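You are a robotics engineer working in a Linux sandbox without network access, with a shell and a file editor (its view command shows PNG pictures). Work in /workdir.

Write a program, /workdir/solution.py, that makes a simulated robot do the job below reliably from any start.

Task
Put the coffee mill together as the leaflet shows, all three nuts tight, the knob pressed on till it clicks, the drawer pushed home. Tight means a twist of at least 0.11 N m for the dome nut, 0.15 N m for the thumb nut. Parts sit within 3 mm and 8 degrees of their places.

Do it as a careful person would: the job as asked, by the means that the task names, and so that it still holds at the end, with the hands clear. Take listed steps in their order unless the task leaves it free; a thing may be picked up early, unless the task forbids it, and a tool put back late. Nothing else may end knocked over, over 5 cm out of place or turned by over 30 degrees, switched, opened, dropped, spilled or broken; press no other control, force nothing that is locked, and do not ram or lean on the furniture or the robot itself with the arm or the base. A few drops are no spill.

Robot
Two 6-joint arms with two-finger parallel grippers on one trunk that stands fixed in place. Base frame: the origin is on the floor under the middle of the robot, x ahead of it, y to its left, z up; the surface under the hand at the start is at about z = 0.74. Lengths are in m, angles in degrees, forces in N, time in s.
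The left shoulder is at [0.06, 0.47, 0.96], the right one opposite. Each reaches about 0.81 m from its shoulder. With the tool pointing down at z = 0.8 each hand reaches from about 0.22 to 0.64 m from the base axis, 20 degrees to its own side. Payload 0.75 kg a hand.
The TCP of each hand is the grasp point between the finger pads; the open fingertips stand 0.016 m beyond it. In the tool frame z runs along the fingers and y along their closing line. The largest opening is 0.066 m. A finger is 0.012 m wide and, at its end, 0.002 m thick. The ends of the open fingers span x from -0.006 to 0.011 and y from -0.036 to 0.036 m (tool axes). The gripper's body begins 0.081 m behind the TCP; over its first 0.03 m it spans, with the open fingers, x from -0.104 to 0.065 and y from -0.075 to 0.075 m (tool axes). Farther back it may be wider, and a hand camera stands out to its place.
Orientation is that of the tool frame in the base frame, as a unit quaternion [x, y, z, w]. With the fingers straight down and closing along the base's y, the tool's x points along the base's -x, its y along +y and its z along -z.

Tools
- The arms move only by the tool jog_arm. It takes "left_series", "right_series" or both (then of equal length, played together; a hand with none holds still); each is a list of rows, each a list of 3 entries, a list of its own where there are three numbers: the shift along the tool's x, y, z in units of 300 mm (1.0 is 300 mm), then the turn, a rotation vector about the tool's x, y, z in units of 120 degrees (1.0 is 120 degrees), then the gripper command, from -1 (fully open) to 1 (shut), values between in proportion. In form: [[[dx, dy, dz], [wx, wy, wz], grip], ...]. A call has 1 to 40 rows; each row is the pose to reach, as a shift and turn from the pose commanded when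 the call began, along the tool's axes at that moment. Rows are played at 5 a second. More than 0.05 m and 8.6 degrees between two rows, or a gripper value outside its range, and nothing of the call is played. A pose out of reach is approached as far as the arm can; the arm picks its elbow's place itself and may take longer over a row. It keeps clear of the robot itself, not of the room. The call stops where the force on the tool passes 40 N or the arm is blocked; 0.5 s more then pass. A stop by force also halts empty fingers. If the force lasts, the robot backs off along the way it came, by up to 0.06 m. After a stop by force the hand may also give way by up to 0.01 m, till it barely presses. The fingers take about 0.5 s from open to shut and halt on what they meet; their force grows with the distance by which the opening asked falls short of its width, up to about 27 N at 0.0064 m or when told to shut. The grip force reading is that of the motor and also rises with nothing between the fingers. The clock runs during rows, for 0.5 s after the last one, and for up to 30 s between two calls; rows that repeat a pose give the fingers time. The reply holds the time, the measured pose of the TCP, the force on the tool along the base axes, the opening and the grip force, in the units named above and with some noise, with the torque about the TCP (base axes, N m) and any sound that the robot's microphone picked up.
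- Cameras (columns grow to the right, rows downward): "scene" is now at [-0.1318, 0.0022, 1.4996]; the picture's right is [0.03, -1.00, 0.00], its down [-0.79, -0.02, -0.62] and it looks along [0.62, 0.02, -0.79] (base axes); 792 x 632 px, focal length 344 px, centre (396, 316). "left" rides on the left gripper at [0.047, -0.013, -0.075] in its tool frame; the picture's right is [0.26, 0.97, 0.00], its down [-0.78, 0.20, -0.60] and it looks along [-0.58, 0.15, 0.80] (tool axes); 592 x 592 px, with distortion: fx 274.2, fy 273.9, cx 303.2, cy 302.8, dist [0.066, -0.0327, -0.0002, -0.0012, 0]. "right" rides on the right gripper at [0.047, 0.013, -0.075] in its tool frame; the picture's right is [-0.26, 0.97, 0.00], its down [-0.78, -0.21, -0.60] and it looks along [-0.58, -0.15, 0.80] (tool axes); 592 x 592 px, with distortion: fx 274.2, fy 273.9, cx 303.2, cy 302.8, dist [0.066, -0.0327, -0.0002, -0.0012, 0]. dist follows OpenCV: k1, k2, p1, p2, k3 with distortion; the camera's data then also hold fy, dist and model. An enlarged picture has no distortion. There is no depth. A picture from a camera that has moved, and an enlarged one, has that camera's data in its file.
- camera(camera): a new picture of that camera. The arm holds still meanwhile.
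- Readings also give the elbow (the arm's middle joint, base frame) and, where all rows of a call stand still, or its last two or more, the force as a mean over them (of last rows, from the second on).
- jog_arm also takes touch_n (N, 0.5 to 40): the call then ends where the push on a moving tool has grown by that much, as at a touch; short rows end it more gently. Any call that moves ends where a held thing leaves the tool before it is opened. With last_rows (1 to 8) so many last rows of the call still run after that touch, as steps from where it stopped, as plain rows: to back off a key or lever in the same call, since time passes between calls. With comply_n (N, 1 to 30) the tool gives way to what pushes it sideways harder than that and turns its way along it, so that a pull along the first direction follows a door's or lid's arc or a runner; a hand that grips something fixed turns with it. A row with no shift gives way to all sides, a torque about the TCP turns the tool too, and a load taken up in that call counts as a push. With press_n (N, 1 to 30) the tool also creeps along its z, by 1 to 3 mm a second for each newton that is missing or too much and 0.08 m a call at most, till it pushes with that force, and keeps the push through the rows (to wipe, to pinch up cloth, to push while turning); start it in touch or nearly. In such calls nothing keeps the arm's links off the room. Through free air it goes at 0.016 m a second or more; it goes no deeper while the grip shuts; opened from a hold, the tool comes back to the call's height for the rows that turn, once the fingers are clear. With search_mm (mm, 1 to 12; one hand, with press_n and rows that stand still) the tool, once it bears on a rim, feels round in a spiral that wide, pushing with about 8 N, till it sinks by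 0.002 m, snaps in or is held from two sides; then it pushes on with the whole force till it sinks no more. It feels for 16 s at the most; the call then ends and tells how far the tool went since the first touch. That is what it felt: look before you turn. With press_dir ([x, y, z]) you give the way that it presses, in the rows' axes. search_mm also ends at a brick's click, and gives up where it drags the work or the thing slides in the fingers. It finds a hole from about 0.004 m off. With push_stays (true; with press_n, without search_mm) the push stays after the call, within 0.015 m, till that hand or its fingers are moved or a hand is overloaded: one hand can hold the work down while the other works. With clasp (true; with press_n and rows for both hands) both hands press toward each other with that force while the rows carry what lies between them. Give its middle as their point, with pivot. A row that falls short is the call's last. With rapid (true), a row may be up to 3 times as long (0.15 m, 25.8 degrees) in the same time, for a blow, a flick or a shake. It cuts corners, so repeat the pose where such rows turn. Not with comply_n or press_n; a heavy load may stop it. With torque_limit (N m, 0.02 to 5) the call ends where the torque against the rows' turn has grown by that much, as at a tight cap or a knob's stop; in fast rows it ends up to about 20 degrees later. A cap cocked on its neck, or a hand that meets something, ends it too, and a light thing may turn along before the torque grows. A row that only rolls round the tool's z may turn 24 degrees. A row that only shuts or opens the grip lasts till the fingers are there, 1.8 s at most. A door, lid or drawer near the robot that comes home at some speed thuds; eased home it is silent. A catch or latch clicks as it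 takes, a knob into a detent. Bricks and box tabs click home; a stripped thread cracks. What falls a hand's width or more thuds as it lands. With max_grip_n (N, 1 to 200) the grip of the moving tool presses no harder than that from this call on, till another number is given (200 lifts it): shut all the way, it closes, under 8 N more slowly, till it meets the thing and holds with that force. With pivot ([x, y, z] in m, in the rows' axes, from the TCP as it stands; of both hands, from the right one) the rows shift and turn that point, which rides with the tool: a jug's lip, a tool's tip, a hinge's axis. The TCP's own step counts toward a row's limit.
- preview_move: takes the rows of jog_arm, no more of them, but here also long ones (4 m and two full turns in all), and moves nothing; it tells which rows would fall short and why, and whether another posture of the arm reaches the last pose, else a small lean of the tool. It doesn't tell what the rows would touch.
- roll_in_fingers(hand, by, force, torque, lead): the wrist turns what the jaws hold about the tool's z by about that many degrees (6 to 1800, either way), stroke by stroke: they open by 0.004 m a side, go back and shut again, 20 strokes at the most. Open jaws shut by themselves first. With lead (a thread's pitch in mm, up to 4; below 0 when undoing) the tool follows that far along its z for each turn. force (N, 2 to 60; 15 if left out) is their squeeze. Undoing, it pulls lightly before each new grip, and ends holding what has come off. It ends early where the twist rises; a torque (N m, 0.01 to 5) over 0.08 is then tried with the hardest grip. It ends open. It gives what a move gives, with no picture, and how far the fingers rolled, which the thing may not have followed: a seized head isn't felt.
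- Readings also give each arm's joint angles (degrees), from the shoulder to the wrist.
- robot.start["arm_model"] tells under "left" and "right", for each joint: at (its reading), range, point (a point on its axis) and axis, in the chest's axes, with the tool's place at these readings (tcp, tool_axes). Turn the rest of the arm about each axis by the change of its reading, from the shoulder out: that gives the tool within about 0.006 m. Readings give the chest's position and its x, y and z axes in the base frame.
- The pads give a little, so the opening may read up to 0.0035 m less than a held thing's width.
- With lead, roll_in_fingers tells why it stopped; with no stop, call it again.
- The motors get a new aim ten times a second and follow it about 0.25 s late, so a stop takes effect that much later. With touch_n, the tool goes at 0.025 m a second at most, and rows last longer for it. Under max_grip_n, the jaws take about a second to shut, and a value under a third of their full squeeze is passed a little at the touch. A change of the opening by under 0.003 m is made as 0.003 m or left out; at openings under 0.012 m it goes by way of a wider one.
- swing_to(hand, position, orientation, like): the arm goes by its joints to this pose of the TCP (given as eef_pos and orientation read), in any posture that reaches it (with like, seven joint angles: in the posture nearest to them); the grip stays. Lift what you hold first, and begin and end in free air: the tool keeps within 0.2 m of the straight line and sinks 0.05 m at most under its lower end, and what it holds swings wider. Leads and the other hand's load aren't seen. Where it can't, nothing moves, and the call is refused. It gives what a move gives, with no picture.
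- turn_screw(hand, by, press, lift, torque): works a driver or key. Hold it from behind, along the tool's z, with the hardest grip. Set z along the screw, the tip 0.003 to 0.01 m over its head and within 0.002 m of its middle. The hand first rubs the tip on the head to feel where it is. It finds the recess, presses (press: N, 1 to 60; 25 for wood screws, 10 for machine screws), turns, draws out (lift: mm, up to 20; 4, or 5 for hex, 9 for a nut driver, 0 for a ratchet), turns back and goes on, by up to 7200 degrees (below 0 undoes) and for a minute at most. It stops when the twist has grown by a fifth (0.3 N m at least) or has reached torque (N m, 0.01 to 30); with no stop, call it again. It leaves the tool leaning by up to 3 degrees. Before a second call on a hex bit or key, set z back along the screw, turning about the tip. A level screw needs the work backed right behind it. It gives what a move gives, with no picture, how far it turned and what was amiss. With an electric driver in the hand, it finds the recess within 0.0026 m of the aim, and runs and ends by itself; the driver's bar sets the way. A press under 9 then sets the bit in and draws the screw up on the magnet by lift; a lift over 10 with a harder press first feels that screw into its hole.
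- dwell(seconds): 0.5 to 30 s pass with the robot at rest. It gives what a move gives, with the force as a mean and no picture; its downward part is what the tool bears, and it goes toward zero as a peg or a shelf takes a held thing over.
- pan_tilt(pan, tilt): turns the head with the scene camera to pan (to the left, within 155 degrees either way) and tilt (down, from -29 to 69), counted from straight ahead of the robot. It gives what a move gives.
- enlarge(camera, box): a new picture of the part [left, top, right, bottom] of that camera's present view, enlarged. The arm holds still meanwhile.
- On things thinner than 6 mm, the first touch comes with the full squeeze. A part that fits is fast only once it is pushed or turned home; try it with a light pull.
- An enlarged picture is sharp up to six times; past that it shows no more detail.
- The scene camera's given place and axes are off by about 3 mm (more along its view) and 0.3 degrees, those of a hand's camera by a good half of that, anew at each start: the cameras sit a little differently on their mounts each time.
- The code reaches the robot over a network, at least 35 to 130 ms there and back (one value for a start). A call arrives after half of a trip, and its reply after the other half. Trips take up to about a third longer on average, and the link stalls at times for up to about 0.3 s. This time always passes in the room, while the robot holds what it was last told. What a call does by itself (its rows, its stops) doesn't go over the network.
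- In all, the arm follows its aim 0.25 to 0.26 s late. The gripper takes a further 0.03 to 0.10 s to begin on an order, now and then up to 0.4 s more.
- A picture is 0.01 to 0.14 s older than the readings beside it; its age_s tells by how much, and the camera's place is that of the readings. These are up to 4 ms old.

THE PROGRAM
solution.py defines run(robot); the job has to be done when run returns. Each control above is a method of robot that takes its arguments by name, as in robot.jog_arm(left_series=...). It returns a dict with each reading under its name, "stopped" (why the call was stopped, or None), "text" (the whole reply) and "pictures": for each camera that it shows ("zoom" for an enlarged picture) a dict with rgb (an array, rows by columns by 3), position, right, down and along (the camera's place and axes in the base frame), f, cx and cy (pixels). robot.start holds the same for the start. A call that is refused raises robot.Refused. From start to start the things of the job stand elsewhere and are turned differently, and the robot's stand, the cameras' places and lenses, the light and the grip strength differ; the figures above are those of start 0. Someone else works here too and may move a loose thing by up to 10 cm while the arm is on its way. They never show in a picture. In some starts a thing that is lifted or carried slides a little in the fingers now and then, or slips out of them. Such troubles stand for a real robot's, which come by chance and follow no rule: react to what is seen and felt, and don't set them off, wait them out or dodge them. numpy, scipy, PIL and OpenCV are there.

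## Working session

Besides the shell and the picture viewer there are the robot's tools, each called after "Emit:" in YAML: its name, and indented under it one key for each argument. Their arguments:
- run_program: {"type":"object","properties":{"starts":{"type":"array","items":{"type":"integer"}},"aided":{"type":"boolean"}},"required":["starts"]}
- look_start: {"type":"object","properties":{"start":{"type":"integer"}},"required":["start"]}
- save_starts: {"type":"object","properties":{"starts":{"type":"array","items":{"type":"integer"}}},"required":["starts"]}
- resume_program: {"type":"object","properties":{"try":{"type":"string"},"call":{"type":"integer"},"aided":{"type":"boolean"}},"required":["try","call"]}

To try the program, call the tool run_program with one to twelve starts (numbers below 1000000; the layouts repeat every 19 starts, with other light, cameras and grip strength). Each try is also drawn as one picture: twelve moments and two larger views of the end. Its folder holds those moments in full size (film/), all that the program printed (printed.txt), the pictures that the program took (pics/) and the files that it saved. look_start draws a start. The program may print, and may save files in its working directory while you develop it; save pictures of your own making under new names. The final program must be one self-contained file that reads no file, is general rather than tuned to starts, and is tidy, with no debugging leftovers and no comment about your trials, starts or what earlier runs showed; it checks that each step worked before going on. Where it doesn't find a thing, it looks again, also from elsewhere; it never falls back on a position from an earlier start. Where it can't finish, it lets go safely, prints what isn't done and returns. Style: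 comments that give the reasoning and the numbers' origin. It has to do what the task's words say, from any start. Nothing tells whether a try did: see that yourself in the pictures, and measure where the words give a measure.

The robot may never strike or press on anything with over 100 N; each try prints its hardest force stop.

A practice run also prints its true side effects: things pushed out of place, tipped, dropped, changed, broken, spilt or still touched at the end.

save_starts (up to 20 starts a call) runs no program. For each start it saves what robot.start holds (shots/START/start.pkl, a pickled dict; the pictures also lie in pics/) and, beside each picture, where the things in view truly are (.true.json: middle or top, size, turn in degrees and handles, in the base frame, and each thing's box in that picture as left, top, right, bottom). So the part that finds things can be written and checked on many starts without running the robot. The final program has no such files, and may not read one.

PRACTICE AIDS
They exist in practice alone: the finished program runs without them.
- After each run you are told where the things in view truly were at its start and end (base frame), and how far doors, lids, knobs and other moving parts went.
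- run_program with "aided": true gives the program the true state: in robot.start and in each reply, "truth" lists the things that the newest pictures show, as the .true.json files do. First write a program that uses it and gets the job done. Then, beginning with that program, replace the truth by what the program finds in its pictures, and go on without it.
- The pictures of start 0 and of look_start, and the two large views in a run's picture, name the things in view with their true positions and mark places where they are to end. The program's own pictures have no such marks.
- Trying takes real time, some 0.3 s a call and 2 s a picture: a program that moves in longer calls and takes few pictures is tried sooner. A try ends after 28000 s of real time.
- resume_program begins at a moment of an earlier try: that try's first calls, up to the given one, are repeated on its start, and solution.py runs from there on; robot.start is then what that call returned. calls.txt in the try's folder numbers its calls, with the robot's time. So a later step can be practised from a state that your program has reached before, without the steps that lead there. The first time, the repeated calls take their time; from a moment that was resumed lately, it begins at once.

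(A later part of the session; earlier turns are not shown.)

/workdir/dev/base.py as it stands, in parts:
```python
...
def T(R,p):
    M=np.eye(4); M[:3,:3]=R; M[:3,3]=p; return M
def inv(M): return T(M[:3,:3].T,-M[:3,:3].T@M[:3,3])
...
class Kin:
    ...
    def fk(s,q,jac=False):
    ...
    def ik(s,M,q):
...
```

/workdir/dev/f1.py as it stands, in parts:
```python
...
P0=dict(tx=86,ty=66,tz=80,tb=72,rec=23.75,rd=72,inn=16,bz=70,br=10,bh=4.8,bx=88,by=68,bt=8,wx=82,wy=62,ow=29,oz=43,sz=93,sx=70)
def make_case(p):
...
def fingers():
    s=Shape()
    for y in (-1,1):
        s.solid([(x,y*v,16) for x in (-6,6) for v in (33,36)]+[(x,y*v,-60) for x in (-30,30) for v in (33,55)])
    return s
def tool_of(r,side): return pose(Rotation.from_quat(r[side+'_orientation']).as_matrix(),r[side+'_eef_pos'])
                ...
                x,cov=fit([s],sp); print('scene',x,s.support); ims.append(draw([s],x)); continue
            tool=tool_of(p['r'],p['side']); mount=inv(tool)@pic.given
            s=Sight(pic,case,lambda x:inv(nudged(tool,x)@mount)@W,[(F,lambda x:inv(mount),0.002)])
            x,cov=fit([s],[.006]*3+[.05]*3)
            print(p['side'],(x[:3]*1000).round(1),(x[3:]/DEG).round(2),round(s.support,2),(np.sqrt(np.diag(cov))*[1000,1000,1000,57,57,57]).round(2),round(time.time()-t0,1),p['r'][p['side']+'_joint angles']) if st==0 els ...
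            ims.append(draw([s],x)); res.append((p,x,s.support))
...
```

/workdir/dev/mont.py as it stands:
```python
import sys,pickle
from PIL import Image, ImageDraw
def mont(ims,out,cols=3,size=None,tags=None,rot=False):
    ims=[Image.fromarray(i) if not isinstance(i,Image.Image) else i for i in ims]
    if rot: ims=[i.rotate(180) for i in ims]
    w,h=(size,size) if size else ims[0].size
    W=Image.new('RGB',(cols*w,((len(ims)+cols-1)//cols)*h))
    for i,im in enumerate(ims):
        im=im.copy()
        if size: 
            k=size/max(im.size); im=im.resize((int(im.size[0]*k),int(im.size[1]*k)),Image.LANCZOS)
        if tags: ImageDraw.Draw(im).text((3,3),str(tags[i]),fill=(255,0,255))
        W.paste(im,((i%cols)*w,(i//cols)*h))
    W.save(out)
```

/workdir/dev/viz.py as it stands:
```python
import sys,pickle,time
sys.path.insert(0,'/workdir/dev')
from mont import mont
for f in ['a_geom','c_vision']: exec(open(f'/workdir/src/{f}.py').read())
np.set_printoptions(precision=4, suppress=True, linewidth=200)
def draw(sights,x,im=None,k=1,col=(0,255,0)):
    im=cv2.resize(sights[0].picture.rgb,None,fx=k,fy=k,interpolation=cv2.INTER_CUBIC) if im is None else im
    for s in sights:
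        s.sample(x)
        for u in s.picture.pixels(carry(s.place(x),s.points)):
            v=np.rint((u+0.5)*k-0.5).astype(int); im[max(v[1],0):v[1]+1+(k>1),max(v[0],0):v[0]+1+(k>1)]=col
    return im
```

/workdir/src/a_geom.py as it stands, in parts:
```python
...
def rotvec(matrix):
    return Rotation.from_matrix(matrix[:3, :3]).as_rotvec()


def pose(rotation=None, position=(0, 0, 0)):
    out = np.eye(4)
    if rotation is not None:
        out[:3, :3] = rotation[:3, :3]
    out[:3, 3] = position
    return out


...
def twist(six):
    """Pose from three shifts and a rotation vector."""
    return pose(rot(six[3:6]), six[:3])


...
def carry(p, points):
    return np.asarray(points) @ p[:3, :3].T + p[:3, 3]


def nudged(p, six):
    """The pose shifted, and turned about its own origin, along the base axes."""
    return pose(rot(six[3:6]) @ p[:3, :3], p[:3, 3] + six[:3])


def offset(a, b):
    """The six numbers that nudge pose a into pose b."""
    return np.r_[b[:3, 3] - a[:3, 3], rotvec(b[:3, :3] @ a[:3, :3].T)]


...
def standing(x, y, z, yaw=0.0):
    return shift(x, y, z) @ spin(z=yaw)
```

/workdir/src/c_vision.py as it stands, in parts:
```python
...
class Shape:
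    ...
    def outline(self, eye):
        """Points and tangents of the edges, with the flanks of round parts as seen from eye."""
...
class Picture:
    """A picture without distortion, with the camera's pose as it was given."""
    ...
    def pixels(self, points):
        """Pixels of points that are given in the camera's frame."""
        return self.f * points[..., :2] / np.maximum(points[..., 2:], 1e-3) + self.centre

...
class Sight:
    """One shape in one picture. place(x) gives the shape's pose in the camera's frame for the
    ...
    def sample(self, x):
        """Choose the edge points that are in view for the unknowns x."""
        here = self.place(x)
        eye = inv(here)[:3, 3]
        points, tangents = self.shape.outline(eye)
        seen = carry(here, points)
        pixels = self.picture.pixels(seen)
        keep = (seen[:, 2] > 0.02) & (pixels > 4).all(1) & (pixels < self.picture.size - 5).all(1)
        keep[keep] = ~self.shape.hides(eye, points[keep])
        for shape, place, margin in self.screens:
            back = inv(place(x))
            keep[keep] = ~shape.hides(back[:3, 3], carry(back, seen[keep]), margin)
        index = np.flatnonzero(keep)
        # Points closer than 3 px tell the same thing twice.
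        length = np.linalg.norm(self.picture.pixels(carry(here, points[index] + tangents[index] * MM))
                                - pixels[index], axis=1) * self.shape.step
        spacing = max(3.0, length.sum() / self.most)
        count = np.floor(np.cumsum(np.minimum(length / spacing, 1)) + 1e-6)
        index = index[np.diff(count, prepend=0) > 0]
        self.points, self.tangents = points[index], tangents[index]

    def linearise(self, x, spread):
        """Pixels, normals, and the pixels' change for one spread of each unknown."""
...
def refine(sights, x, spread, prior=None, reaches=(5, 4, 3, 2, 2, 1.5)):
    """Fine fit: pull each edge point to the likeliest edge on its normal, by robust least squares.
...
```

View /workdir/dev/m0.png

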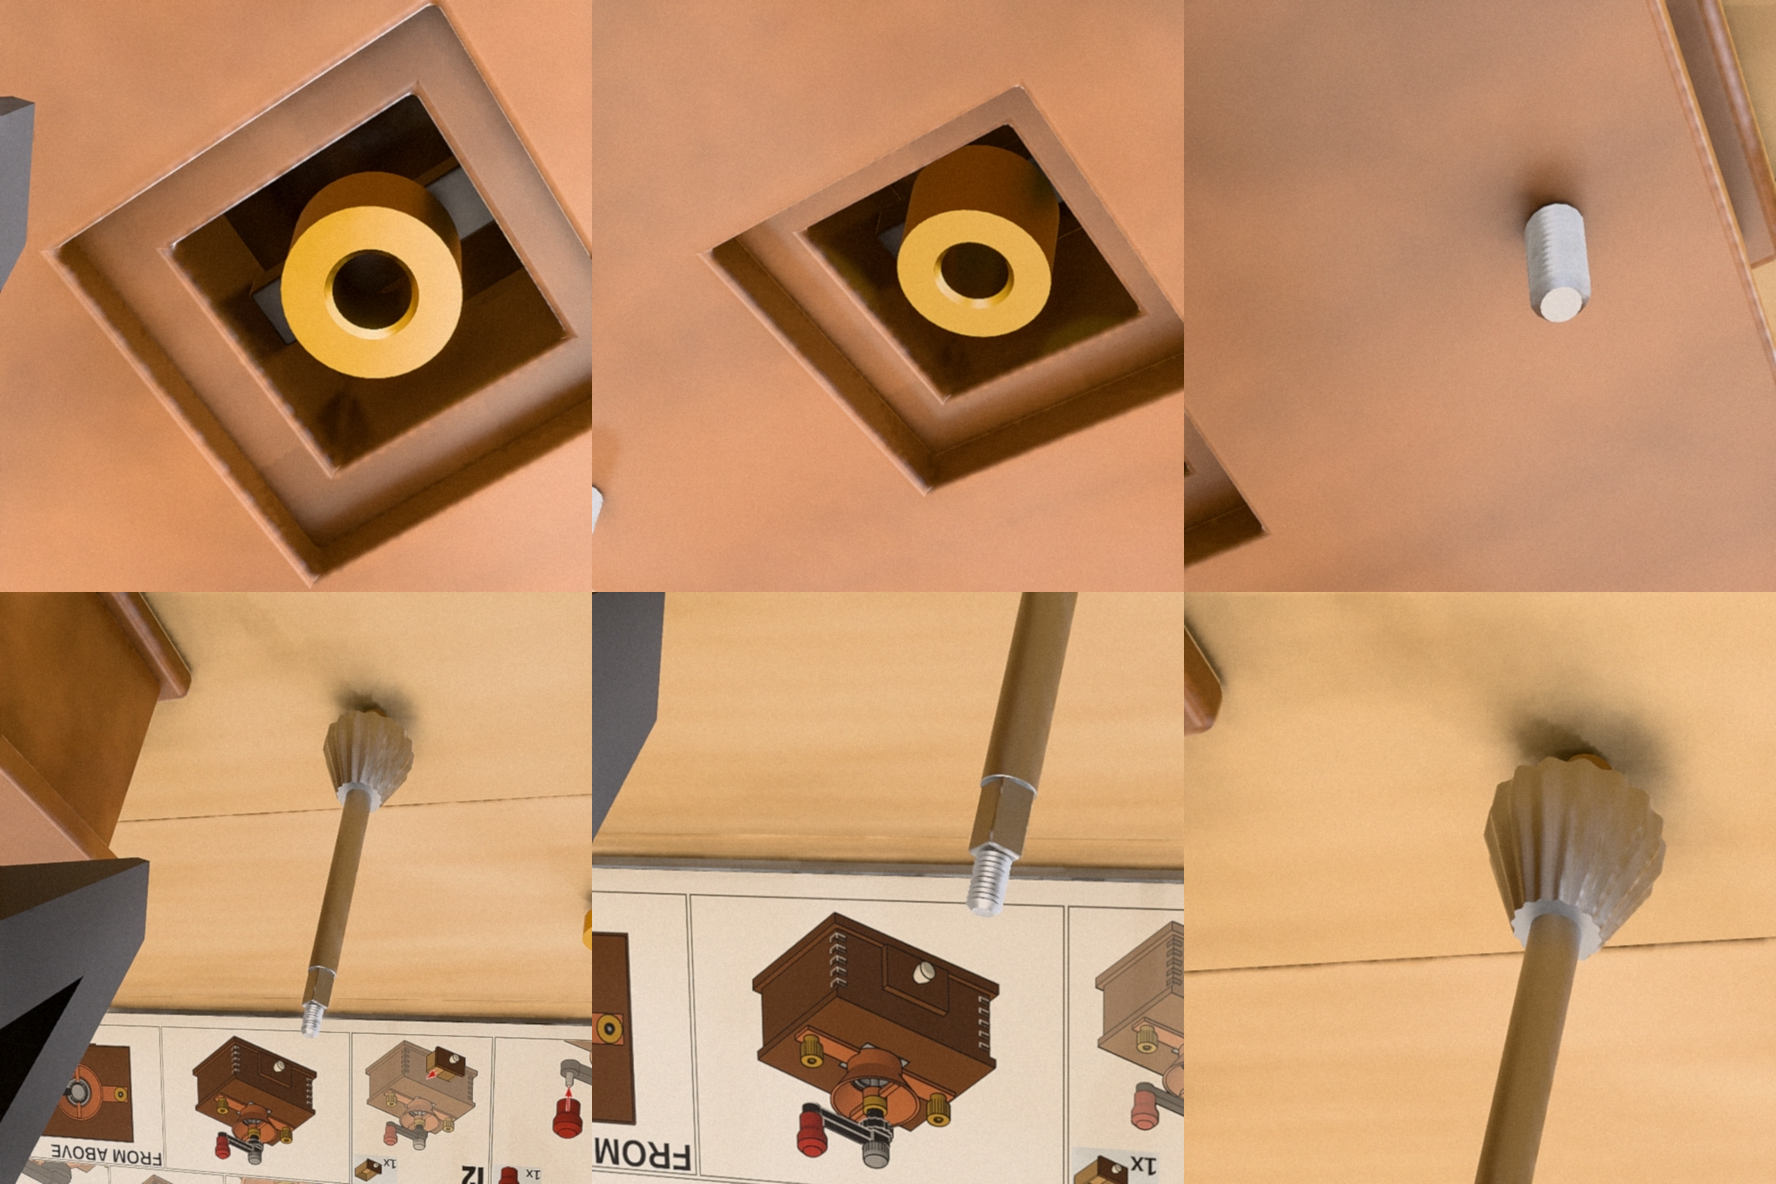

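```bash
cd /workdir && python3 - <<'EOF'
s=open('dev/f1.py').read()
s=s.replace("            tool=tool_of(p['r']","            p['r']=[l for l in log if l['side']==p['side'] and np.allclose(l['cmd'],p['cmd'])][0]['r']\n            tool=tool_of(p['r']")
s=s.replace("round(time.time()-t0,1),","(mount[:3,3]*1000).round(1),round(time.time()-t0,1),")
s=s.replace("(np.sqrt(np.diag(cov))*[1000,1000,1000,57,57,57]).round(2),","")
open('dev/f1.py','w').write(s)
EOF
python3 dev/f1.py | sed 's/  */ /g'
```

```text
scene [ 0.0073 -0.0009 0. 0.0043] 0.81
left [-4. -3. 4.4] [-2.14 -0.68 -2.1 ] 0.96 [ 46.4 -11.8 -75.4] 0.3 [58.2, 28.4, 0.0, 59.0, -0.1, 92.4, -25.3]
left [-1.6 -2.1 2.3] [-1.68 -1.55 -1.71] 0.85 [ 46.2 -12.2 -76.2] 0.3 [34.4, 29.1, 0.0, 63.8, 13.2, 93.3, 2.7]
left [-1.3 -1.8 3.7] [-1.56 -0.88 -2.02] 0.86 [ 47. -11.6 -75.9] 0.3 [40.7, 29.1, 0.0, 60.3, 0.3, 92.2, -61.0]
left [-3.4 -2.1 4. ] [-2.59 -0.86 -1.93] 0.91 [ 46.7 -12.2 -75.5] 0.3 [52.3, 19.3, 0.0, 77.3, 9.3, 93.5, -9.3]
left [-3.1 -3.5 4.8] [-2.05 -0.5 -1.95] 0.98 [ 47.6 -11.6 -75.8] 0.3 [58.5, 40.5, 0.0, 41.7, -0.3, 98.0, -89.8]
left [-5.5 -3.8 5.4] [-1.42 -0.8 -2.58] 0.86 [ 46.2 -12.8 -75.8] 0.3 [54.4, 7.0, 0.0, 99.7, -14.0, 60.8, 49.6]
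left [-4.5 -3.3 4.1] [-2.15 -0.83 -2.11] 0.98 [ 46.7 -11.7 -75.9] 0.3 [56.4, 31.2, 0.0, 58.6, -0.5, 89.9, -12.2]
left [-2. -2.6 7.1] [-0.41 -1.6 -2.04] 0.89 [ 46.9 -11.9 -75.2] 0.3 [37.9, 8.8, 0.0, 95.6, 2.4, 58.4, -39.2]
left [-3.8 -3.3 3.3] [-2.25 -0.95 -2.26] 0.9 [ 46.5 -13. -75.7] 0.3 [54.8, 18.1, 0.0, 71.6, -0.1, 90.0, 76.3]
left [-6.6 -3.1 10. ] [-2.08 -0.81 -2.16] 0.95 [ 46.6 -12.8 -75.3] 0.3 [65.7, 6.8, 0.0, 115.6, -0.9, 30.0, 80.5]
left [-1.7 -2.3 4.1] [-1.52 -0.89 -2.09] 0.86 [ 47.1 -11.5 -75.9] 0.3 [42.3, 28.3, 0.0, 67.6, 0.1, 83.9, -53.5]
left [-3.2 -2. 4.8] [-1.64 -1.81 -1.47] 0.94 [ 46.3 -12.3 -75.6] 0.3 [44.3, 39.1, 0.0, 54.7, 15.9, 76.3, -11.6]
left [-2.5 -3.1 4.1] [-1.86 -1.04 -2.03] 0.9 [ 47.6 -12.2 -75.8] 0.3 [47.0, 32.7, 0.0, 76.0, 0.3, 72.5, -87.6]
left [-3. -3. 2.5] [-1.94 -1.19 -1.78] 0.98 [ 46.3 -11.8 -76.2] 0.3 [40.7, 47.9, 0.0, 43.3, 10.1, 96.9, 0.1]
left [-3.2 -1.8 3.3] [-1.36 -1.75 -1.82] 0.91 [ 48. -12.1 -75.7] 0.2 [36.3, 25.1, 0.0, 64.3, 0.5, 92.0, -133.6]
left [-1. -0.7 4.1] [-1.39 -1.98 -1.28] 0.84 [ 47.8 -11.9 -75.5] 0.2 [40.9, 15.0, 0.0, 103.7, 21.8, 49.0, -139.2]
left [-3.8 -0.4 4.3] [-1.9 -1.16 -2.51] 0.87 [ 46.6 -11.7 -76. ] 0.3 [52.1, -8.4, 0.0, 112.1, -0.1, 76.2, -45.9]
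left [-0.7 1.3 5.7] [-0.24 -2.15 -0.82] 0.95 [ 47.3 -13.8 -75.4] 0.3 [34.7, 16.0, 0.0, 104.8, 34.1, 31.2, 93.9]
left [-4.5 -4.9 4.7] [-1.49 -0.99 -1.72] 0.95 [ 46.1 -12.2 -75.8] 0.3 [49.0, 36.1, 0.0, 56.8, 0.4, 87.0, 21.3]
left [-3.8 -2.2 6.7] [-1.77 -1.81 -1.93] 0.88 [ 46.6 -13.5 -75.5] 0.2 [52.8, 4.5, 0.0, 100.2, 9.6, 54.0, 81.6]
left [-4.9 -3.5 3.8] [-2.17 -1.21 -1.85] 0.96 [ 46.2 -12.1 -75.6] 0.2 [50.7, 30.7, 0.0, 64.5, -0.1, 84.5, 11.9]
left [-5. -4. 7.6] [-2.29 -0.44 -2.13] 0.92 [ 46.4 -12.5 -75.6] 0.2 [61.6, 20.5, 0.0, 84.9, 3.6, 69.9, 45.7]
right [-1.2 -5.4 5.3] [ 0.03 0.69 -0.05] 0.91 [ 46. 12.4 -75.6] 0.3 [60.5, 19.5, 0.0, 81.7, -0.1, 79.3, 20.6]
right [-4.2 -3. 3.9] [-0.36 0.61 -0.18] 0.91 [ 45.9 13. -75.2] 0.3 [55.3, 15.4, 0.0, 83.3, -7.8, 69.6, 65.3]
right [-5.1 -2.6 4.2] [-0.06 0.48 0.18] 0.97 [ 47. 13.1 -75.9] 0.3 [53.5, 26.4, 0.0, 58.9, -0.2, 94.6, 92.2]
right [ 2. -3.4 5.9] [ 0.06 0.13 -0.21] 0.97 [ 47.1 11.7 -75.7] 0.3 [30.6, 14.9, 0.0, 108.6, 30.3, 38.2, -95.3]
right [ 1.8 -4. 6.2] [-0.05 1.09 -0.12] 0.9 [ 47.1 11.7 -75.7] 0.3 [64.7, 21.5, 0.0, 89.6, -0.2, 68.7, -15.7]
right [0.6 1.4 6.6] [-0.29 0.4 -0.27] 0.87 [ 47.9 12. -75.6] 0.2 [43.4, 17.6, 0.0, 83.1, -2.3, 71.2, -114.9]
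right [-0.7 -4.2 5.7] [-0.42 1.14 -0.03] 0.94 [ 46.5 12.3 -75.7] 0.3 [68.4, 51.0, 0.0, 32.8, -0.4, 96.1, 38.4]
right [-0.1 -3.6 5.1] [-0.5 0.38 -0.08] 0.88 [ 46.9 11.5 -75.6] 0.3 [51.1, 11.9, 0.0, 92.1, 7.8, 57.4, -17.6]
right [ 1.1 -5.1 6.3] [0.12 1.2 0.1 ] 0.98 [ 46.3 12. -75.2] 0.4 [51.3, 39.4, 0.0, 46.6, 0.2, 93.7, 0.0]
right [-0.4 0.8 7.2] [-0.28 0.29 -0.3 ] 0.94 [ 47.9 12.2 -75.1] 0.3 [46.9, 0.3, 0.0, 107.7, 2.5, 54.7, -115.9]
right [ 1.9 -1.5 4.6] [0.31 0.37 0.14] 0.99 [ 47.5 11.4 -75.7] 0.3 [51.6, 40.3, 0.0, 45.2, -0.1, 94.3, -88.0]
right [-0.9 -4.8 4.7] [-0.5 0.45 -0.27] 0.84 [ 46.3 12. -75.1] 0.3 [54.9, 17.3, 0.0, 88.4, -15.1, 59.5, 5.9]
right [ 2. -4.1 5.8] [-0.06 0.84 0.06] 0.92 [ 47.1 11.7 -75.8] 0.3 [65.3, 25.7, 0.0, 76.7, -0.6, 77.5, -12.2]
right [2.1 0.2 4.6] [0.18 0.35 0.17] 0.85 [ 48.3 11.9 -75.5] 0.3 [38.8, 48.5, 0.0, 40.1, 6.1, 91.2, -103.5]
right [-5. -0. 3.7] [-0.28 0.67 0.02] 0.86 [ 46.6 13.6 -75.4] 0.3 [63.1, 55.1, 0.0, 33.9, -0.1, 91.6, 129.7]
right [ 3.6 -2.3 2.9] [0.11 1.28 0. ] 0.94 [ 47.5 11.2 -76. ] 0.3 [49.9, 58.1, 0.0, 28.5, 7.2, 82.0, -75.5]
right [-4.4 -1.7 5.7] [-0.51 0.86 0.06] 0.94 [ 46.5 12.8 -75.7] 0.3 [65.7, 43.0, 0.0, 52.4, -0.2, 86.4, 85.7]
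right [-4. -3.2 4.6] [ 0.01 1.32 -0.05] 0.94 [ 46.5 12.9 -75.6] 0.3 [68.8, 34.2, 0.0, 61.3, -11.9, 82.2, 110.5]
right [-2.6 -3.6 5.6] [-0.32 0.84 -0.03] 0.89 [ 46.2 12.4 -75.7] 0.3 [58.1, 33.2, 0.0, 63.3, -0.3, 84.8, 49.2]
right [ 1. -1.1 6.2] [-0.1 0.4 -0.37] 0.87 [ 48.2 11.7 -75.2] 0.3 [47.6, 18.5, 0.0, 82.8, -2.2, 51.6, -93.2]
right [-3.7 -3.6 4.5] [-0.17 0.46 0.07] 0.93 [ 46.1 12.6 -75.3] 0.4 [56.9, 50.2, 0.0, 40.0, -0.2, 89.8, 59.9]
right [-4. -0.8 5.3] [-0.12 0.65 0.19] 0.86 [ 47.1 12.9 -75.3] 0.3 [55.4, 6.9, 0.0, 97.3, 10.0, 59.1, 117.3]
scene [ 0.0079 -0.0045 -0.0016 -0.0057] 0.8575
scene [ 0.0006 0.0011 -0.0045 0.01 ] 0.9275
```

View /workdir/dev/m0.png

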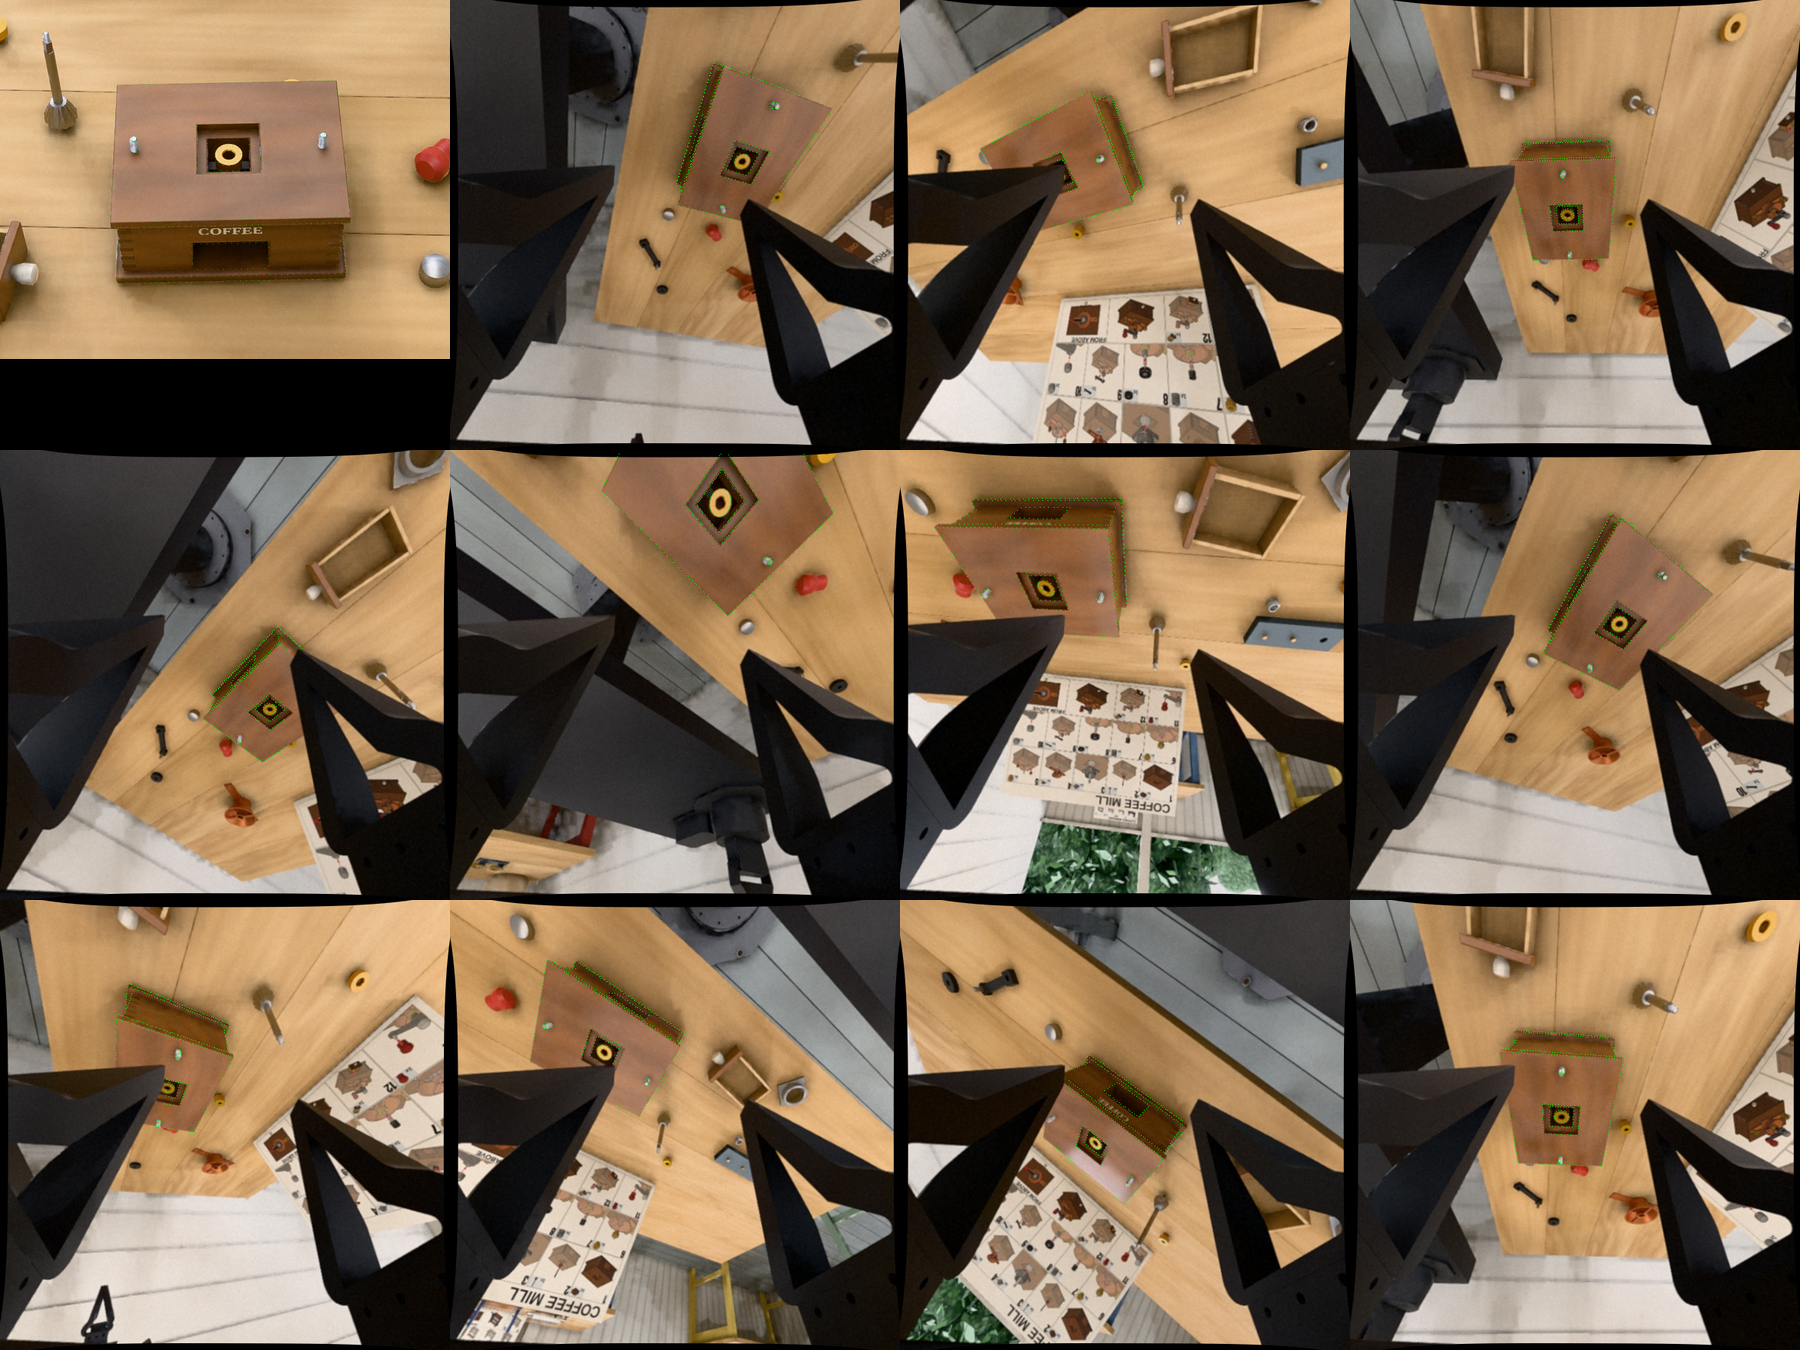

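```bash
cd /workdir && sed -i 's/        self.points, self.tangents = points\[index\], tangents\[index\]/        self.index = index\n        self.points, self.tangents = points[index], tangents[index]/' src/c_vision.py && cat >> dev/viz.py <<'EOF'
def bundle(make,P,free,groups,iters=5,reach=(3,2.5,2,1.5,1.5,1.5,1.5,1.5),sig=2.0):
    """groups: list of [sights, x, spread]; fits shape params + x of each group"""
    P=dict(P); P0=dict(P)
    for it in range(iters):
        sh=make(P); pert=[make({**P,k:P[k]+1e-4}) for k in free]
        H=np.eye(len(free))/sig**2; b=np.array([P0[k]-P[k] for k in free])/sig**2
        for g in groups:
            sights,x,sp=g; sp=np.asarray(sp,float)
            for s in sights: s.shape=sh
            x,_=refine(sights,x,sp,reaches=(reach[it],)*2); g[1]=x
            A=np.eye(len(x)); a=-x/sp; B=np.zeros((len(x),len(free)))
            for s in sights:
                if s.support==0: continue
                found,w=s.found; here=s.place(x); eye=inv(here)[:3,3]
                px,n,rates=s.linearise(x,sp); e=((found-px)*n).sum(1)
                p0=sh.outline(eye)[0]; D=[]
                for q in pert:
                    p1=q.outline(eye)[0]
                    if len(p1)!=len(p0): D.append(np.zeros(len(px))); continue
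                    D.append(((s.picture.pixels(carry(here,p1[s.index]))-s.picture.pixels(carry(here,p0[s.index])))*n).sum(1)/1e-4)
                D=np.array(D).T/3; Jx=np.einsum('ni,nik->nk',n,rates)/3; e=e/3
                A+=Jx.T@(Jx*w[:,None]); a+=Jx.T@(w*e); B+=Jx.T@(D*w[:,None]); H+=D.T@(D*w[:,None]); b+=D.T@(w*e)
            H-=B.T@np.linalg.solve(A,B); b-=B.T@np.linalg.solve(A,a)
        d=np.linalg.solve(H,b)
        for k,v in zip(free,d): P[k]+=float(np.clip(v,-1,1))
    sd=np.sqrt(np.diag(np.linalg.inv(H)))
    print(' '.join(f'{k}={P[k]:.2f}({s:.2f})' for k,s in zip(free,sd)))
    return P
EOF
cat > dev/f2.py <<'EOF'
__name__='x'
exec(open('/workdir/dev/f1.py').read())
out=pickle.load(open('/workdir/dev/f1.pkl','rb'))
case=make_case(P0); F=fingers(); groups=[]; meta=[]
def mk(p,W):
    pic=Picture(p['c']); tool=tool_of(p['r'],p['side']); mount=inv(tool)@pic.given
    return Sight(pic,case,lambda x:inv(nudged(tool,x)@mount)@W,[(F,lambda x:inv(mount),0.004)],most=800)
for st,(W,res) in out.items():
    for p,x,sup in res[::2]:
        s=mk(p,W); groups.append([[s],x,[.02]*3+[.1]*3]); s.picture._maps=None
P={k:v+0.013 for k,v in P0.items()}; P['sx']=70; P['tz']=80
P=bundle(make_case,P,[k for k in P if k not in('sx',)],groups,8)
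pickle.dump(P,open('/workdir/dev/caseP.pkl','wb'))
EOF
time python3 dev/f2.py
```

```text
tx=85.99(0.15) ty=66.02(0.14) tz=77.16(0.42) tb=77.14(0.42) rec=23.74(0.08) rd=69.64(0.46) inn=15.78(0.08) bz=69.94(0.49) br=10.74(0.10) bh=4.81(2.00) bx=88.21(0.23) by=68.18(0.20) bt=1.00(0.33) wx=81.90(0.26) wy=61.70(0.22) ow=29.11(0.45) oz=42.65(0.76) sz=90.96(0.53)
real	0m18.373s
user	0m17.689s
sys	0m1.167s
```

```bash
cd /workdir && cat > dev/f3.py <<'EOF'
__name__='x'
exec(open('/workdir/dev/f1.py').read())
P={k:v+0.013 for k,v in P0.items()}; P.update(sx=70,tx=86.013,ty=66.013,tz=80,tb=74,rd=72.5,bz=72.5,br=10.8,bt=6,sz=93)
case=make_case(P); F=fingers(); groups=[]
W=standing(0.414,0.022,0.74,-87*DEG)
log,pics=pickle.load(open('/workdir/runs/003_start0/e1.pkl','rb'))
sets=[[p for p in pics if p['tag'].startswith(t)] for t in ['mill case_top','mill case_obl','cone burr_obl','grounds drawer_obl']]
log,pics=pickle.load(open('/workdir/runs/005_start0/e.pkl','rb'))
sets+=[[p for p in pics if p['tag'].startswith(t)] for t in ['case1','case2']]
def mk(p):
    pic=Picture(p['c']); mount=pose(rot(np.array([-31.145,-23.94,72.44])*DEG),[.047,-.0125,-.0757]); tool=pic.given@inv(mount)
    return Sight(pic,case,lambda x:inv(nudged(tool,x)@mount)@W,[(F,lambda x:inv(mount),0.004)],most=800)
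for S in sets:
    ss=[mk(p) for p in S]; x,_=fit(ss[:1],[.006]*3+[.05]*3); x,_=refine(ss,x,np.array([.02]*3+[.1]*3)); groups.append([ss,x,[.02]*3+[.1]*3])
def mks(p,W):
    pic=Picture(p['c']); return Sight(pic,case,lambda x:inv(pic.given)@nudged(W,np.r_[x[:3],0,0,x[3]]),most=800)
for st in [0,2,7]:
    start,log,pics=pickle.load(open(f'/workdir/runs/006_start{st}/e.pkl','rb'))
    t=[t for t in start['truth'] if t['name']=='mill case'][0]
    s=mks(pics[1],standing(*t['centre'][:2],0.74,t['yaw']*DEG)); x,_=fit([s],[.006,.006,.003,.02]); groups.append([[s],x,[.01,.01,.01,.02]])
P=bundle(make_case,P,[k for k in P if k not in('sx','tz')],groups,8,reach=(2.5,)*8)
ims=[draw([groups[1][0][1]],groups[1][1],k=2)[100:1000,200:1100],draw(groups[6][0],groups[6][1],k=2)[150:1050,350:1250]]
mont(ims,'/workdir/dev/m0.png',2)
EOF
time python3 dev/f3.py
```

```text
tx=85.92(0.09) ty=65.97(0.10) tb=72.72(0.16) rec=23.57(0.04) rd=72.00(0.10) inn=16.06(0.04) bz=72.46(0.14) br=10.24(0.06) bh=4.81(2.00) bx=87.76(0.18) by=67.00(0.15) bt=6.93(0.17) wx=81.91(0.19) wy=61.80(0.17) ow=28.60(0.33) oz=45.10(0.46) sz=93.00(2.00)
real	0m10.011s
user	0m9.283s
sys	0m0.823s
```

View /workdir/dev/m0.png

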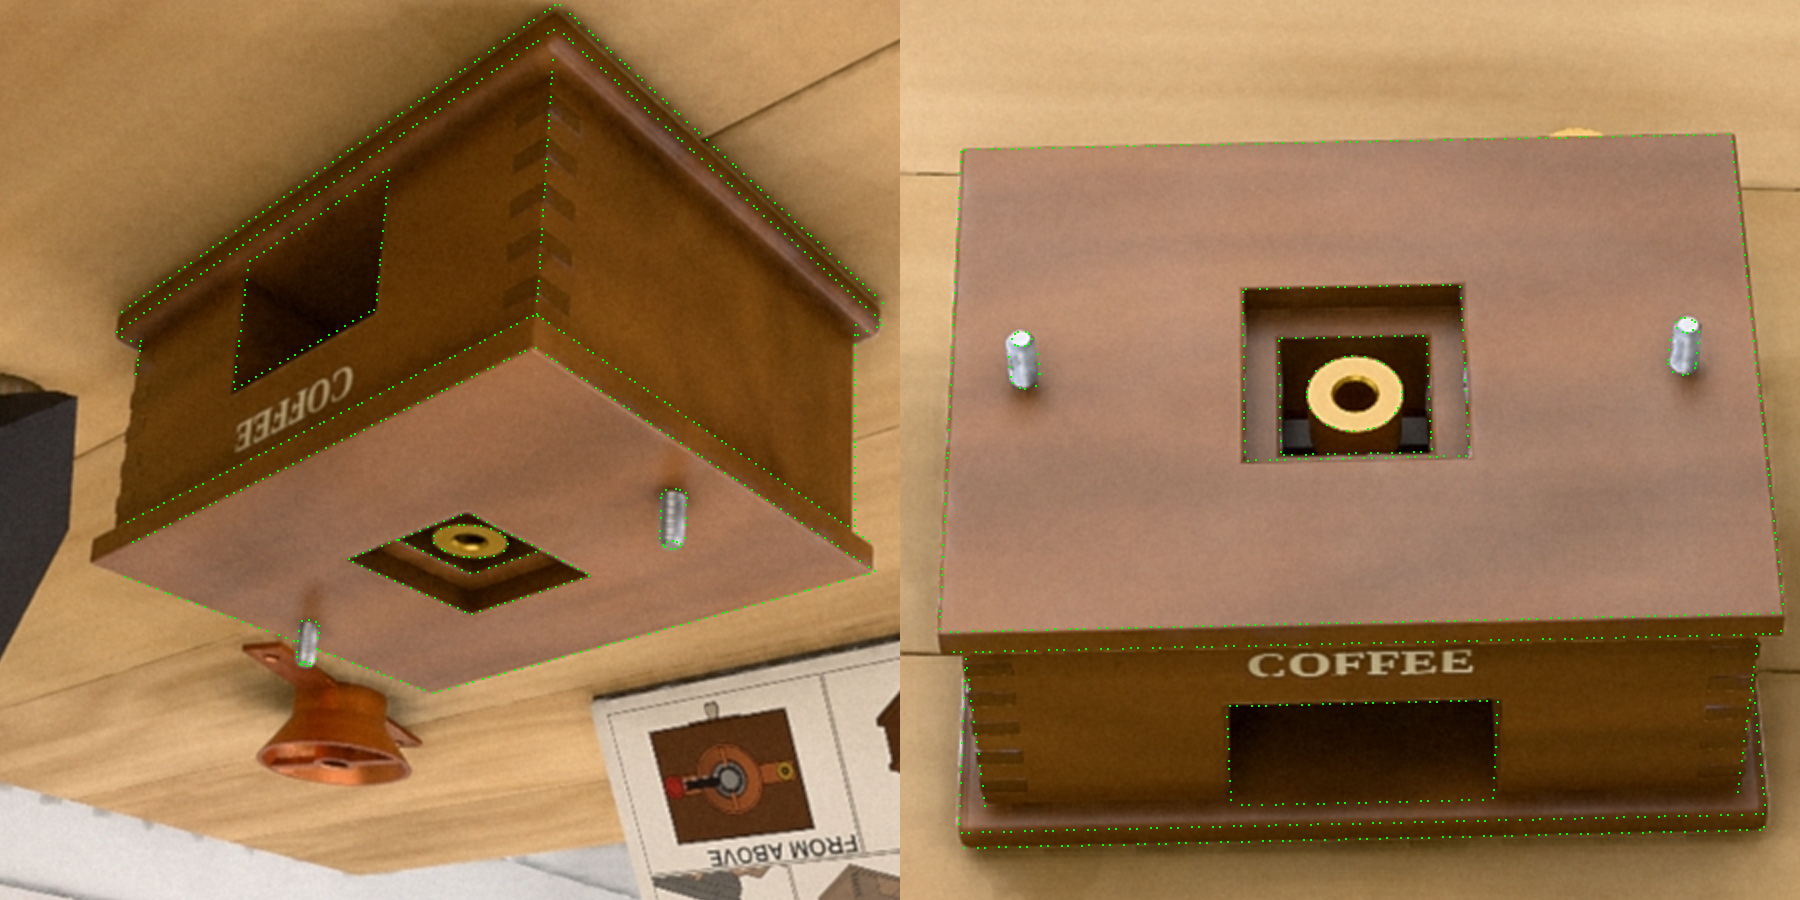

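```bash
cd /workdir && cat > dev/f4.py <<'EOF'
__name__='x'
exec(open('/workdir/dev/f1.py').read())
out=pickle.load(open('/workdir/dev/f1.pkl','rb'))
P=dict(P0); P.update(tb=72.5,rd=72,bz=72.3,br=10.3,rec=23.6,bt=6.5,bx=87.6,by=67.4,oz=45)
case=make_case(P); F=fingers(); D={}
for st,(W,res) in out.items():
    for p,x,sup in res:
        pic=Picture(p['c']); tool=tool_of(p['r'],p['side']); mount=inv(tool)@pic.given
        s=Sight(pic,case,lambda x:inv(nudged(tool,x)@mount)@W,[(F,lambda x:inv(mount),0.006)],most=600)
        x,cov=refine([s],x,np.array([.02]*3+[.1]*3))
        D.setdefault((st,p['side']),[]).append(dict(tool=tool,mount=mount,x=x,cov=cov,W=W,q=np.array(p['r'][p['side']+'_joint angles'])[[0,1,3,4,5,6]]*DEG,cmd=p['cmd'],sup=s.support,F=p['r'][p['side']+'_wrist_force']))
pickle.dump(D,open('/workdir/dev/f4.pkl','wb'))
EOF
python3 dev/f4.py
cat > dev/f5.py <<'EOF'
exec(open('/workdir/dev/viz.py').read())
import base
D=pickle.load(open('/workdir/dev/f4.pkl','rb'))
start=pickle.load(open('/workdir/shots/0/start.pkl','rb'))
def lever(k,q):
    M,J=k.fk(q,True)
    return J[2,:]   # torque per N downward at the TCP
for (st,side),L in D.items():
    k=base.Kin(start,side)
    # given mount: constant + base-frame shift?
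    A=np.vstack([np.c_[np.eye(3),l['tool'][:3,:3].T] for l in L]); b=np.concatenate([l['mount'][:3,3] for l in L])
    sol=np.linalg.lstsq(A,b,rcond=None)[0]
    rr=np.array([rotvec(l['mount']) for l in L])/DEG
    print(st,side,'mount',(sol*1000).round(2),'res',(1000*(A@sol-b)).std().round(2),rr.mean(0).round(2),rr.std(0).round(2))
    for l in L: l['q']=k.ik(l['tool'],l['q']); l['qc']=k.ik(l['cmd'],l['q'])
    m0=pose(rot(rr.mean(0)*DEG),sol[:3])
    for name in ['joints','joints+sag','joints+sag+play','cart']:
        def resid(v,raw=False):
            out=[]
            for l in L:
                q=l['q']+v[:6]
                if 'sag' in name: 
                    g=lever(k,l['q']); q=q+v[15:21]*g
                if 'play' in name: q=q+v[21:27]*(l['qc']-l['q'])*50
                tool=k.fk(q)
                if name=='cart': tool=nudged(k.fk(l['q']),v[:6])
                cam=tool@twist(v[6:12])@m0
                Wt=nudged(l['W'],np.r_[v[12:14],0,0,0,v[14]])
                meas=Wt@inv(l['W'])@nudged(l['tool'],l['x'])@l['mount']@inv(m0)
                e=offset(cam@inv(m0),meas)
                out.append(e if raw else np.linalg.solve(np.linalg.cholesky(l['cov']*0.25+np.diag([.0003**2]*3+[.001**2]*3)),e))
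            if raw: return np.array(out)
            return np.r_[np.concatenate(out),v/np.r_[[.05]*6,[.002]*3,[.004]*3,.001,.001,.01,[.1]*6,[.02]*6]]
        r=least_squares(resid,np.zeros(27),loss='soft_l1'); e=resid(r.x,True)
        print('  ',name,'rms',(np.median(np.abs(e),0)*1.48*[1000,1000,1000,57,57,57]).round(2),'off',(r.x[:6]/DEG).round(2),'mnt',(r.x[6:9]*1000).round(1),(r.x[9:12]/DEG).round(2),(r.x[15:21]/DEG).round(1) if 'sag' in name else '',(r.x[21:]*50).round(2) if 'play' in name else '')
    X=np.array([l['x'] for l in L])*[1000,1000,1000,57,57,57]; print('   raw mean',X.mean(0).round(1),'sd',X.std(0).round(1))
EOF
python3 dev/f5.py | sed 's/  */ /g'
```

```text
0 left mount [ 47.12 -12.53 -75.49 0.85 -0.27 0.25] res 0.19 [-31.16 -23.96 72.32] [0.06 0.06 0.09]
 joints rms [0.85 0.88 0.97 0.2 0.39 0.11] off [ 0.71 -0.01 -0.3 0.1 -1.87 -2.13] mnt [ 0.9 -0.3 -2.4] [ 0.02 -0.04 0.01] 
 joints+sag rms [0.87 0.94 0.92 0.19 0.38 0.12] off [ 0.71 0.18 -0.16 0.1 -1.86 -2.16] mnt [ 0.9 -0.3 -2.4] [ 0.02 -0.05 0.01] [ 0. 0.3 0.7 0. -1.2 0. ] 
 joints+sag+play rms [0.89 0.83 0.89 0.17 0.36 0.11] off [ 0.66 -0.02 0.09 0.11 -1.87 -2.13] mnt [ 1. -0.4 -2.2] [ 0.01 -0.07 0.01] [-0. 0.1 1. -0.7 -1.2 0. ] [ 0.05 0.03 0.03 0.1 -0.03 -0.08]
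 cart rms [2.09 0.99 2.03 0.43 0.4 0.17] off [-0.11 -0.26 -0.13 -1.82 -1.33 0.2 ] mnt [ 1.2 -0.8 -6.5] [0.25 0.17 2.4 ] 
 raw mean [-3.9 -3. 4.7 -1.6 -1.4 -1.8] sd [2. 1.7 2. 0.5 0.6 0.4]
0 right mount [ 47.19 12.47 -75.48 0.92 0.16 0.14] res 0.23 [-25.7 -33.32 100.68] [0.11 0.07 0.09]
 joints rms [0.93 0.8 1.4 0.28 0.4 0.15] off [-0.23 0.05 -0.35 0.53 0.67 -0.25] mnt [ 2.4 -3.1 -3. ] [ 0. -0.14 -0. ] 
 joints+sag rms [0.85 0.81 1.4 0.3 0.42 0.15] off [-0.23 -0.12 -0.16 0.52 0.64 -0.26] mnt [ 2.4 -3.1 -3.2] [-0. -0.14 -0. ] [-0. -0.2 0.3 -0.3 0.6 0. ] 
 joints+sag+play rms [0.77 0.83 0.96 0.29 0.46 0.18] off [-0.23 -0.21 0.17 0.52 0.65 -0.26] mnt [ 2.5 -3.1 -3.2] [ 0.01 -0.15 -0. ] [-0. -0.3 1.2 -1. -0.3 0. ] [ 0.1 -0.01 0.04 0.11 0.07 0.18]
 cart rms [0.81 0.67 1.19 0.27 0.41 0.18] off [-0.01 -0.08 0.25 -0. 0.77 -0.58] mnt [ 2.6 -3. -0.3] [ 0.07 -0.21 -0.58] 
 raw mean [-0.8 -3. 4.8 -0. 0.6 0. ] sd [3.1 2.4 1.4 0.3 0.3 0.2]
2 left mount [ 47.18 -12.54 -75.98 -0.35 0.52 -0.32] res 0.23 [-31.16 -23.96 72.44] [0.09 0.07 0.08]
 joints rms [1.48 1.25 1.01 0.41 0.55 0.13] off [ 0.74 0.58 -0.31 -2.77 2.49 -0.19] mnt [ 0.2 -0. 0.1] [-0.02 -0.13 0. ] 
 joints+sag rms [1.42 1.26 1.06 0.41 0.51 0.13] off [ 0.75 0.61 -0.23 -2.78 2.49 -0.17] mnt [ 0.2 -0. 0.3] [-0.01 -0.13 0. ] [-0. 0.1 0.4 0.1 -1.1 -0. ] 
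 joints+sag+play rms [1.33 1.33 1.3 0.42 0.58 0.1 ] off [ 0.76 0.28 -0.37 -2.75 2.55 -0.24] mnt [ 0.2 -0.1 0.4] [-0.01 -0.15 0. ] [ 0. -0.4 -0.6 -0.3 0.7 0. ] [0.11 0.01 0.09 0.17 0.05 0.19]
 cart rms [2.48 1.15 1.91 0.31 0.63 0.65] off [ 0.09 0.19 0.23 4.15 -0.09 -1.3 ] mnt [ 0.2 -0.1 7.2] [-0.28 -0.54 -0.05] 
 raw mean [ 2.7 2.7 -2.9 4. -0. -1.2] sd [2.8 1.4 1.8 0.5 0.7 0.6]
2 right mount [ 47.27 12.55 -76.02 -0.56 0.39 -0.25] res 0.31 [-25.73 -33.35 100.81] [0.09 0.1 0.11]
 joints rms [0.64 0.88 1.65 0.52 0.24 0.19] off [ 0.06 -0.13 -0.06 1.1 -1.51 4.89] mnt [-0.7 -0.7 0.7] [-0.17 0.22 0.02] 
 joints+sag rms [0.89 1.04 1.78 0.53 0.27 0.17] off [ 0.04 0.13 0.42 1.08 -1.58 4.8 ] mnt [-0.6 -0.7 -0.5] [-0.13 0.16 0.02] [-0. 0.3 1.4 2.1 -0.2 -0. ] 
 joints+sag+play rms [0.91 0.92 1.56 0.54 0.24 0.13] off [ 0.07 0.1 0.61 1.05 -1.46 4.95] mnt [-0.4 -0.7 -0.5] [-0.17 0.14 0.02] [ 0. 0.1 2.5 0.3 -2.3 -0. ] [ 0.04 -0.02 -0.07 0.08 0.07 0.36]
 cart rms [1.18 0.68 2.07 0.44 0.53 0.32] off [-0.13 0.11 0.18 2.27 0.25 -1.92] mnt [-1.2 -0.6 1. ] [-0.1 0.38 3.36] 
 raw mean [-1.6 2.1 2.8 2.3 0.8 -5.1] sd [0.9 1.7 2.3 0.6 0.9 0.2]
7 left mount [ 47.15 -12.4 -75.71 -0.9 0.36 0.02] res 0.24 [-31.14 -24.01 72.49] [0.11 0.09 0.08]
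 joints rms [1.03 0.83 1.17 0.3 0.38 0.09] off [ 0.59 0.21 -0.4 -1.42 0.37 0.26] mnt [-0.2 -0.8 -0.5] [ 0.08 0. -0. ] 
 joints+sag rms [0.98 0.95 1.3 0.28 0.42 0.1 ] off [ 0.58 0.61 -0.61 -1.42 0.37 0.25] mnt [-0.2 -0.8 -0.8] [ 0.08 -0.01 -0. ] [-0. 0.6 -0.4 1.1 0.6 0. ] 
 joints+sag+play rms [0.75 0.75 1.35 0.23 0.38 0.14] off [ 0.59 0.33 -0.31 -1.37 0.38 0.24] mnt [-0.2 -0.7 -0.9] [ 0.05 -0.06 -0. ] [-0. 0.2 0.2 0.4 0.2 0. ] [ 0.14 -0. 0.01 0.17 0.06 0.12]
 cart rms [1.86 1.69 1.62 0.33 0.64 0.37] off [-0.01 -0.05 0.13 1.4 -0.94 -2.12] mnt [-0.3 -1. 1.5] [ 0.07 -0.1 -1.3 ] 
 raw mean [ 1. -1.2 1.1 1.1 -0.6 -0.7] sd [1.3 1.5 1.5 0.4 0.5 0.3]
7 right mount [ 47.25 12.57 -75.64 -0.72 -0.11 -0.13] res 0.33 [-25.65 -33.38 100.88] [0.1 0.09 0.12]
 joints rms [0.86 0.89 1.36 0.35 0.45 0.29] off [-0.49 -0.27 0.25 1.88 -0.98 -5.58] mnt [-4.3 -0.4 2.2] [-0.05 0.18 -0.02] 
 joints+sag rms [0.96 0.92 1.39 0.44 0.38 0.23] off [-0.52 -0.16 1.4 1.88 -1.12 -5.61] mnt [-3.8 -0.5 0.1] [-0.05 0.02 -0.02] [-0. 0. 2.9 2.7 -0.5 -0. ] 
 joints+sag+play rms [0.99 0.97 1.43 0.46 0.41 0.18] off [-0.54 -0.33 1.46 1.87 -1.12 -5.57] mnt [-3.6 -0.4 -0. ] [-0.04 0.02 -0.02] [-0. -0.2 2.9 2.2 -0.6 -0. ] [0.05 0.01 0.02 0.09 0.01 0.26]
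 cart rms [1.72 0.93 2.66 0.32 0.77 0.42] off [-0.15 0.07 0.03 2.16 1.3 -3.5 ] mnt [-4.7 0.6 0.3] [ 0.01 0.45 -7.71] 
 raw mean [ 0.1 3.6 1.1 1.1 -0. 4. ] sd [2.2 2.8 2.9 0.9 1.2 0.7]
```

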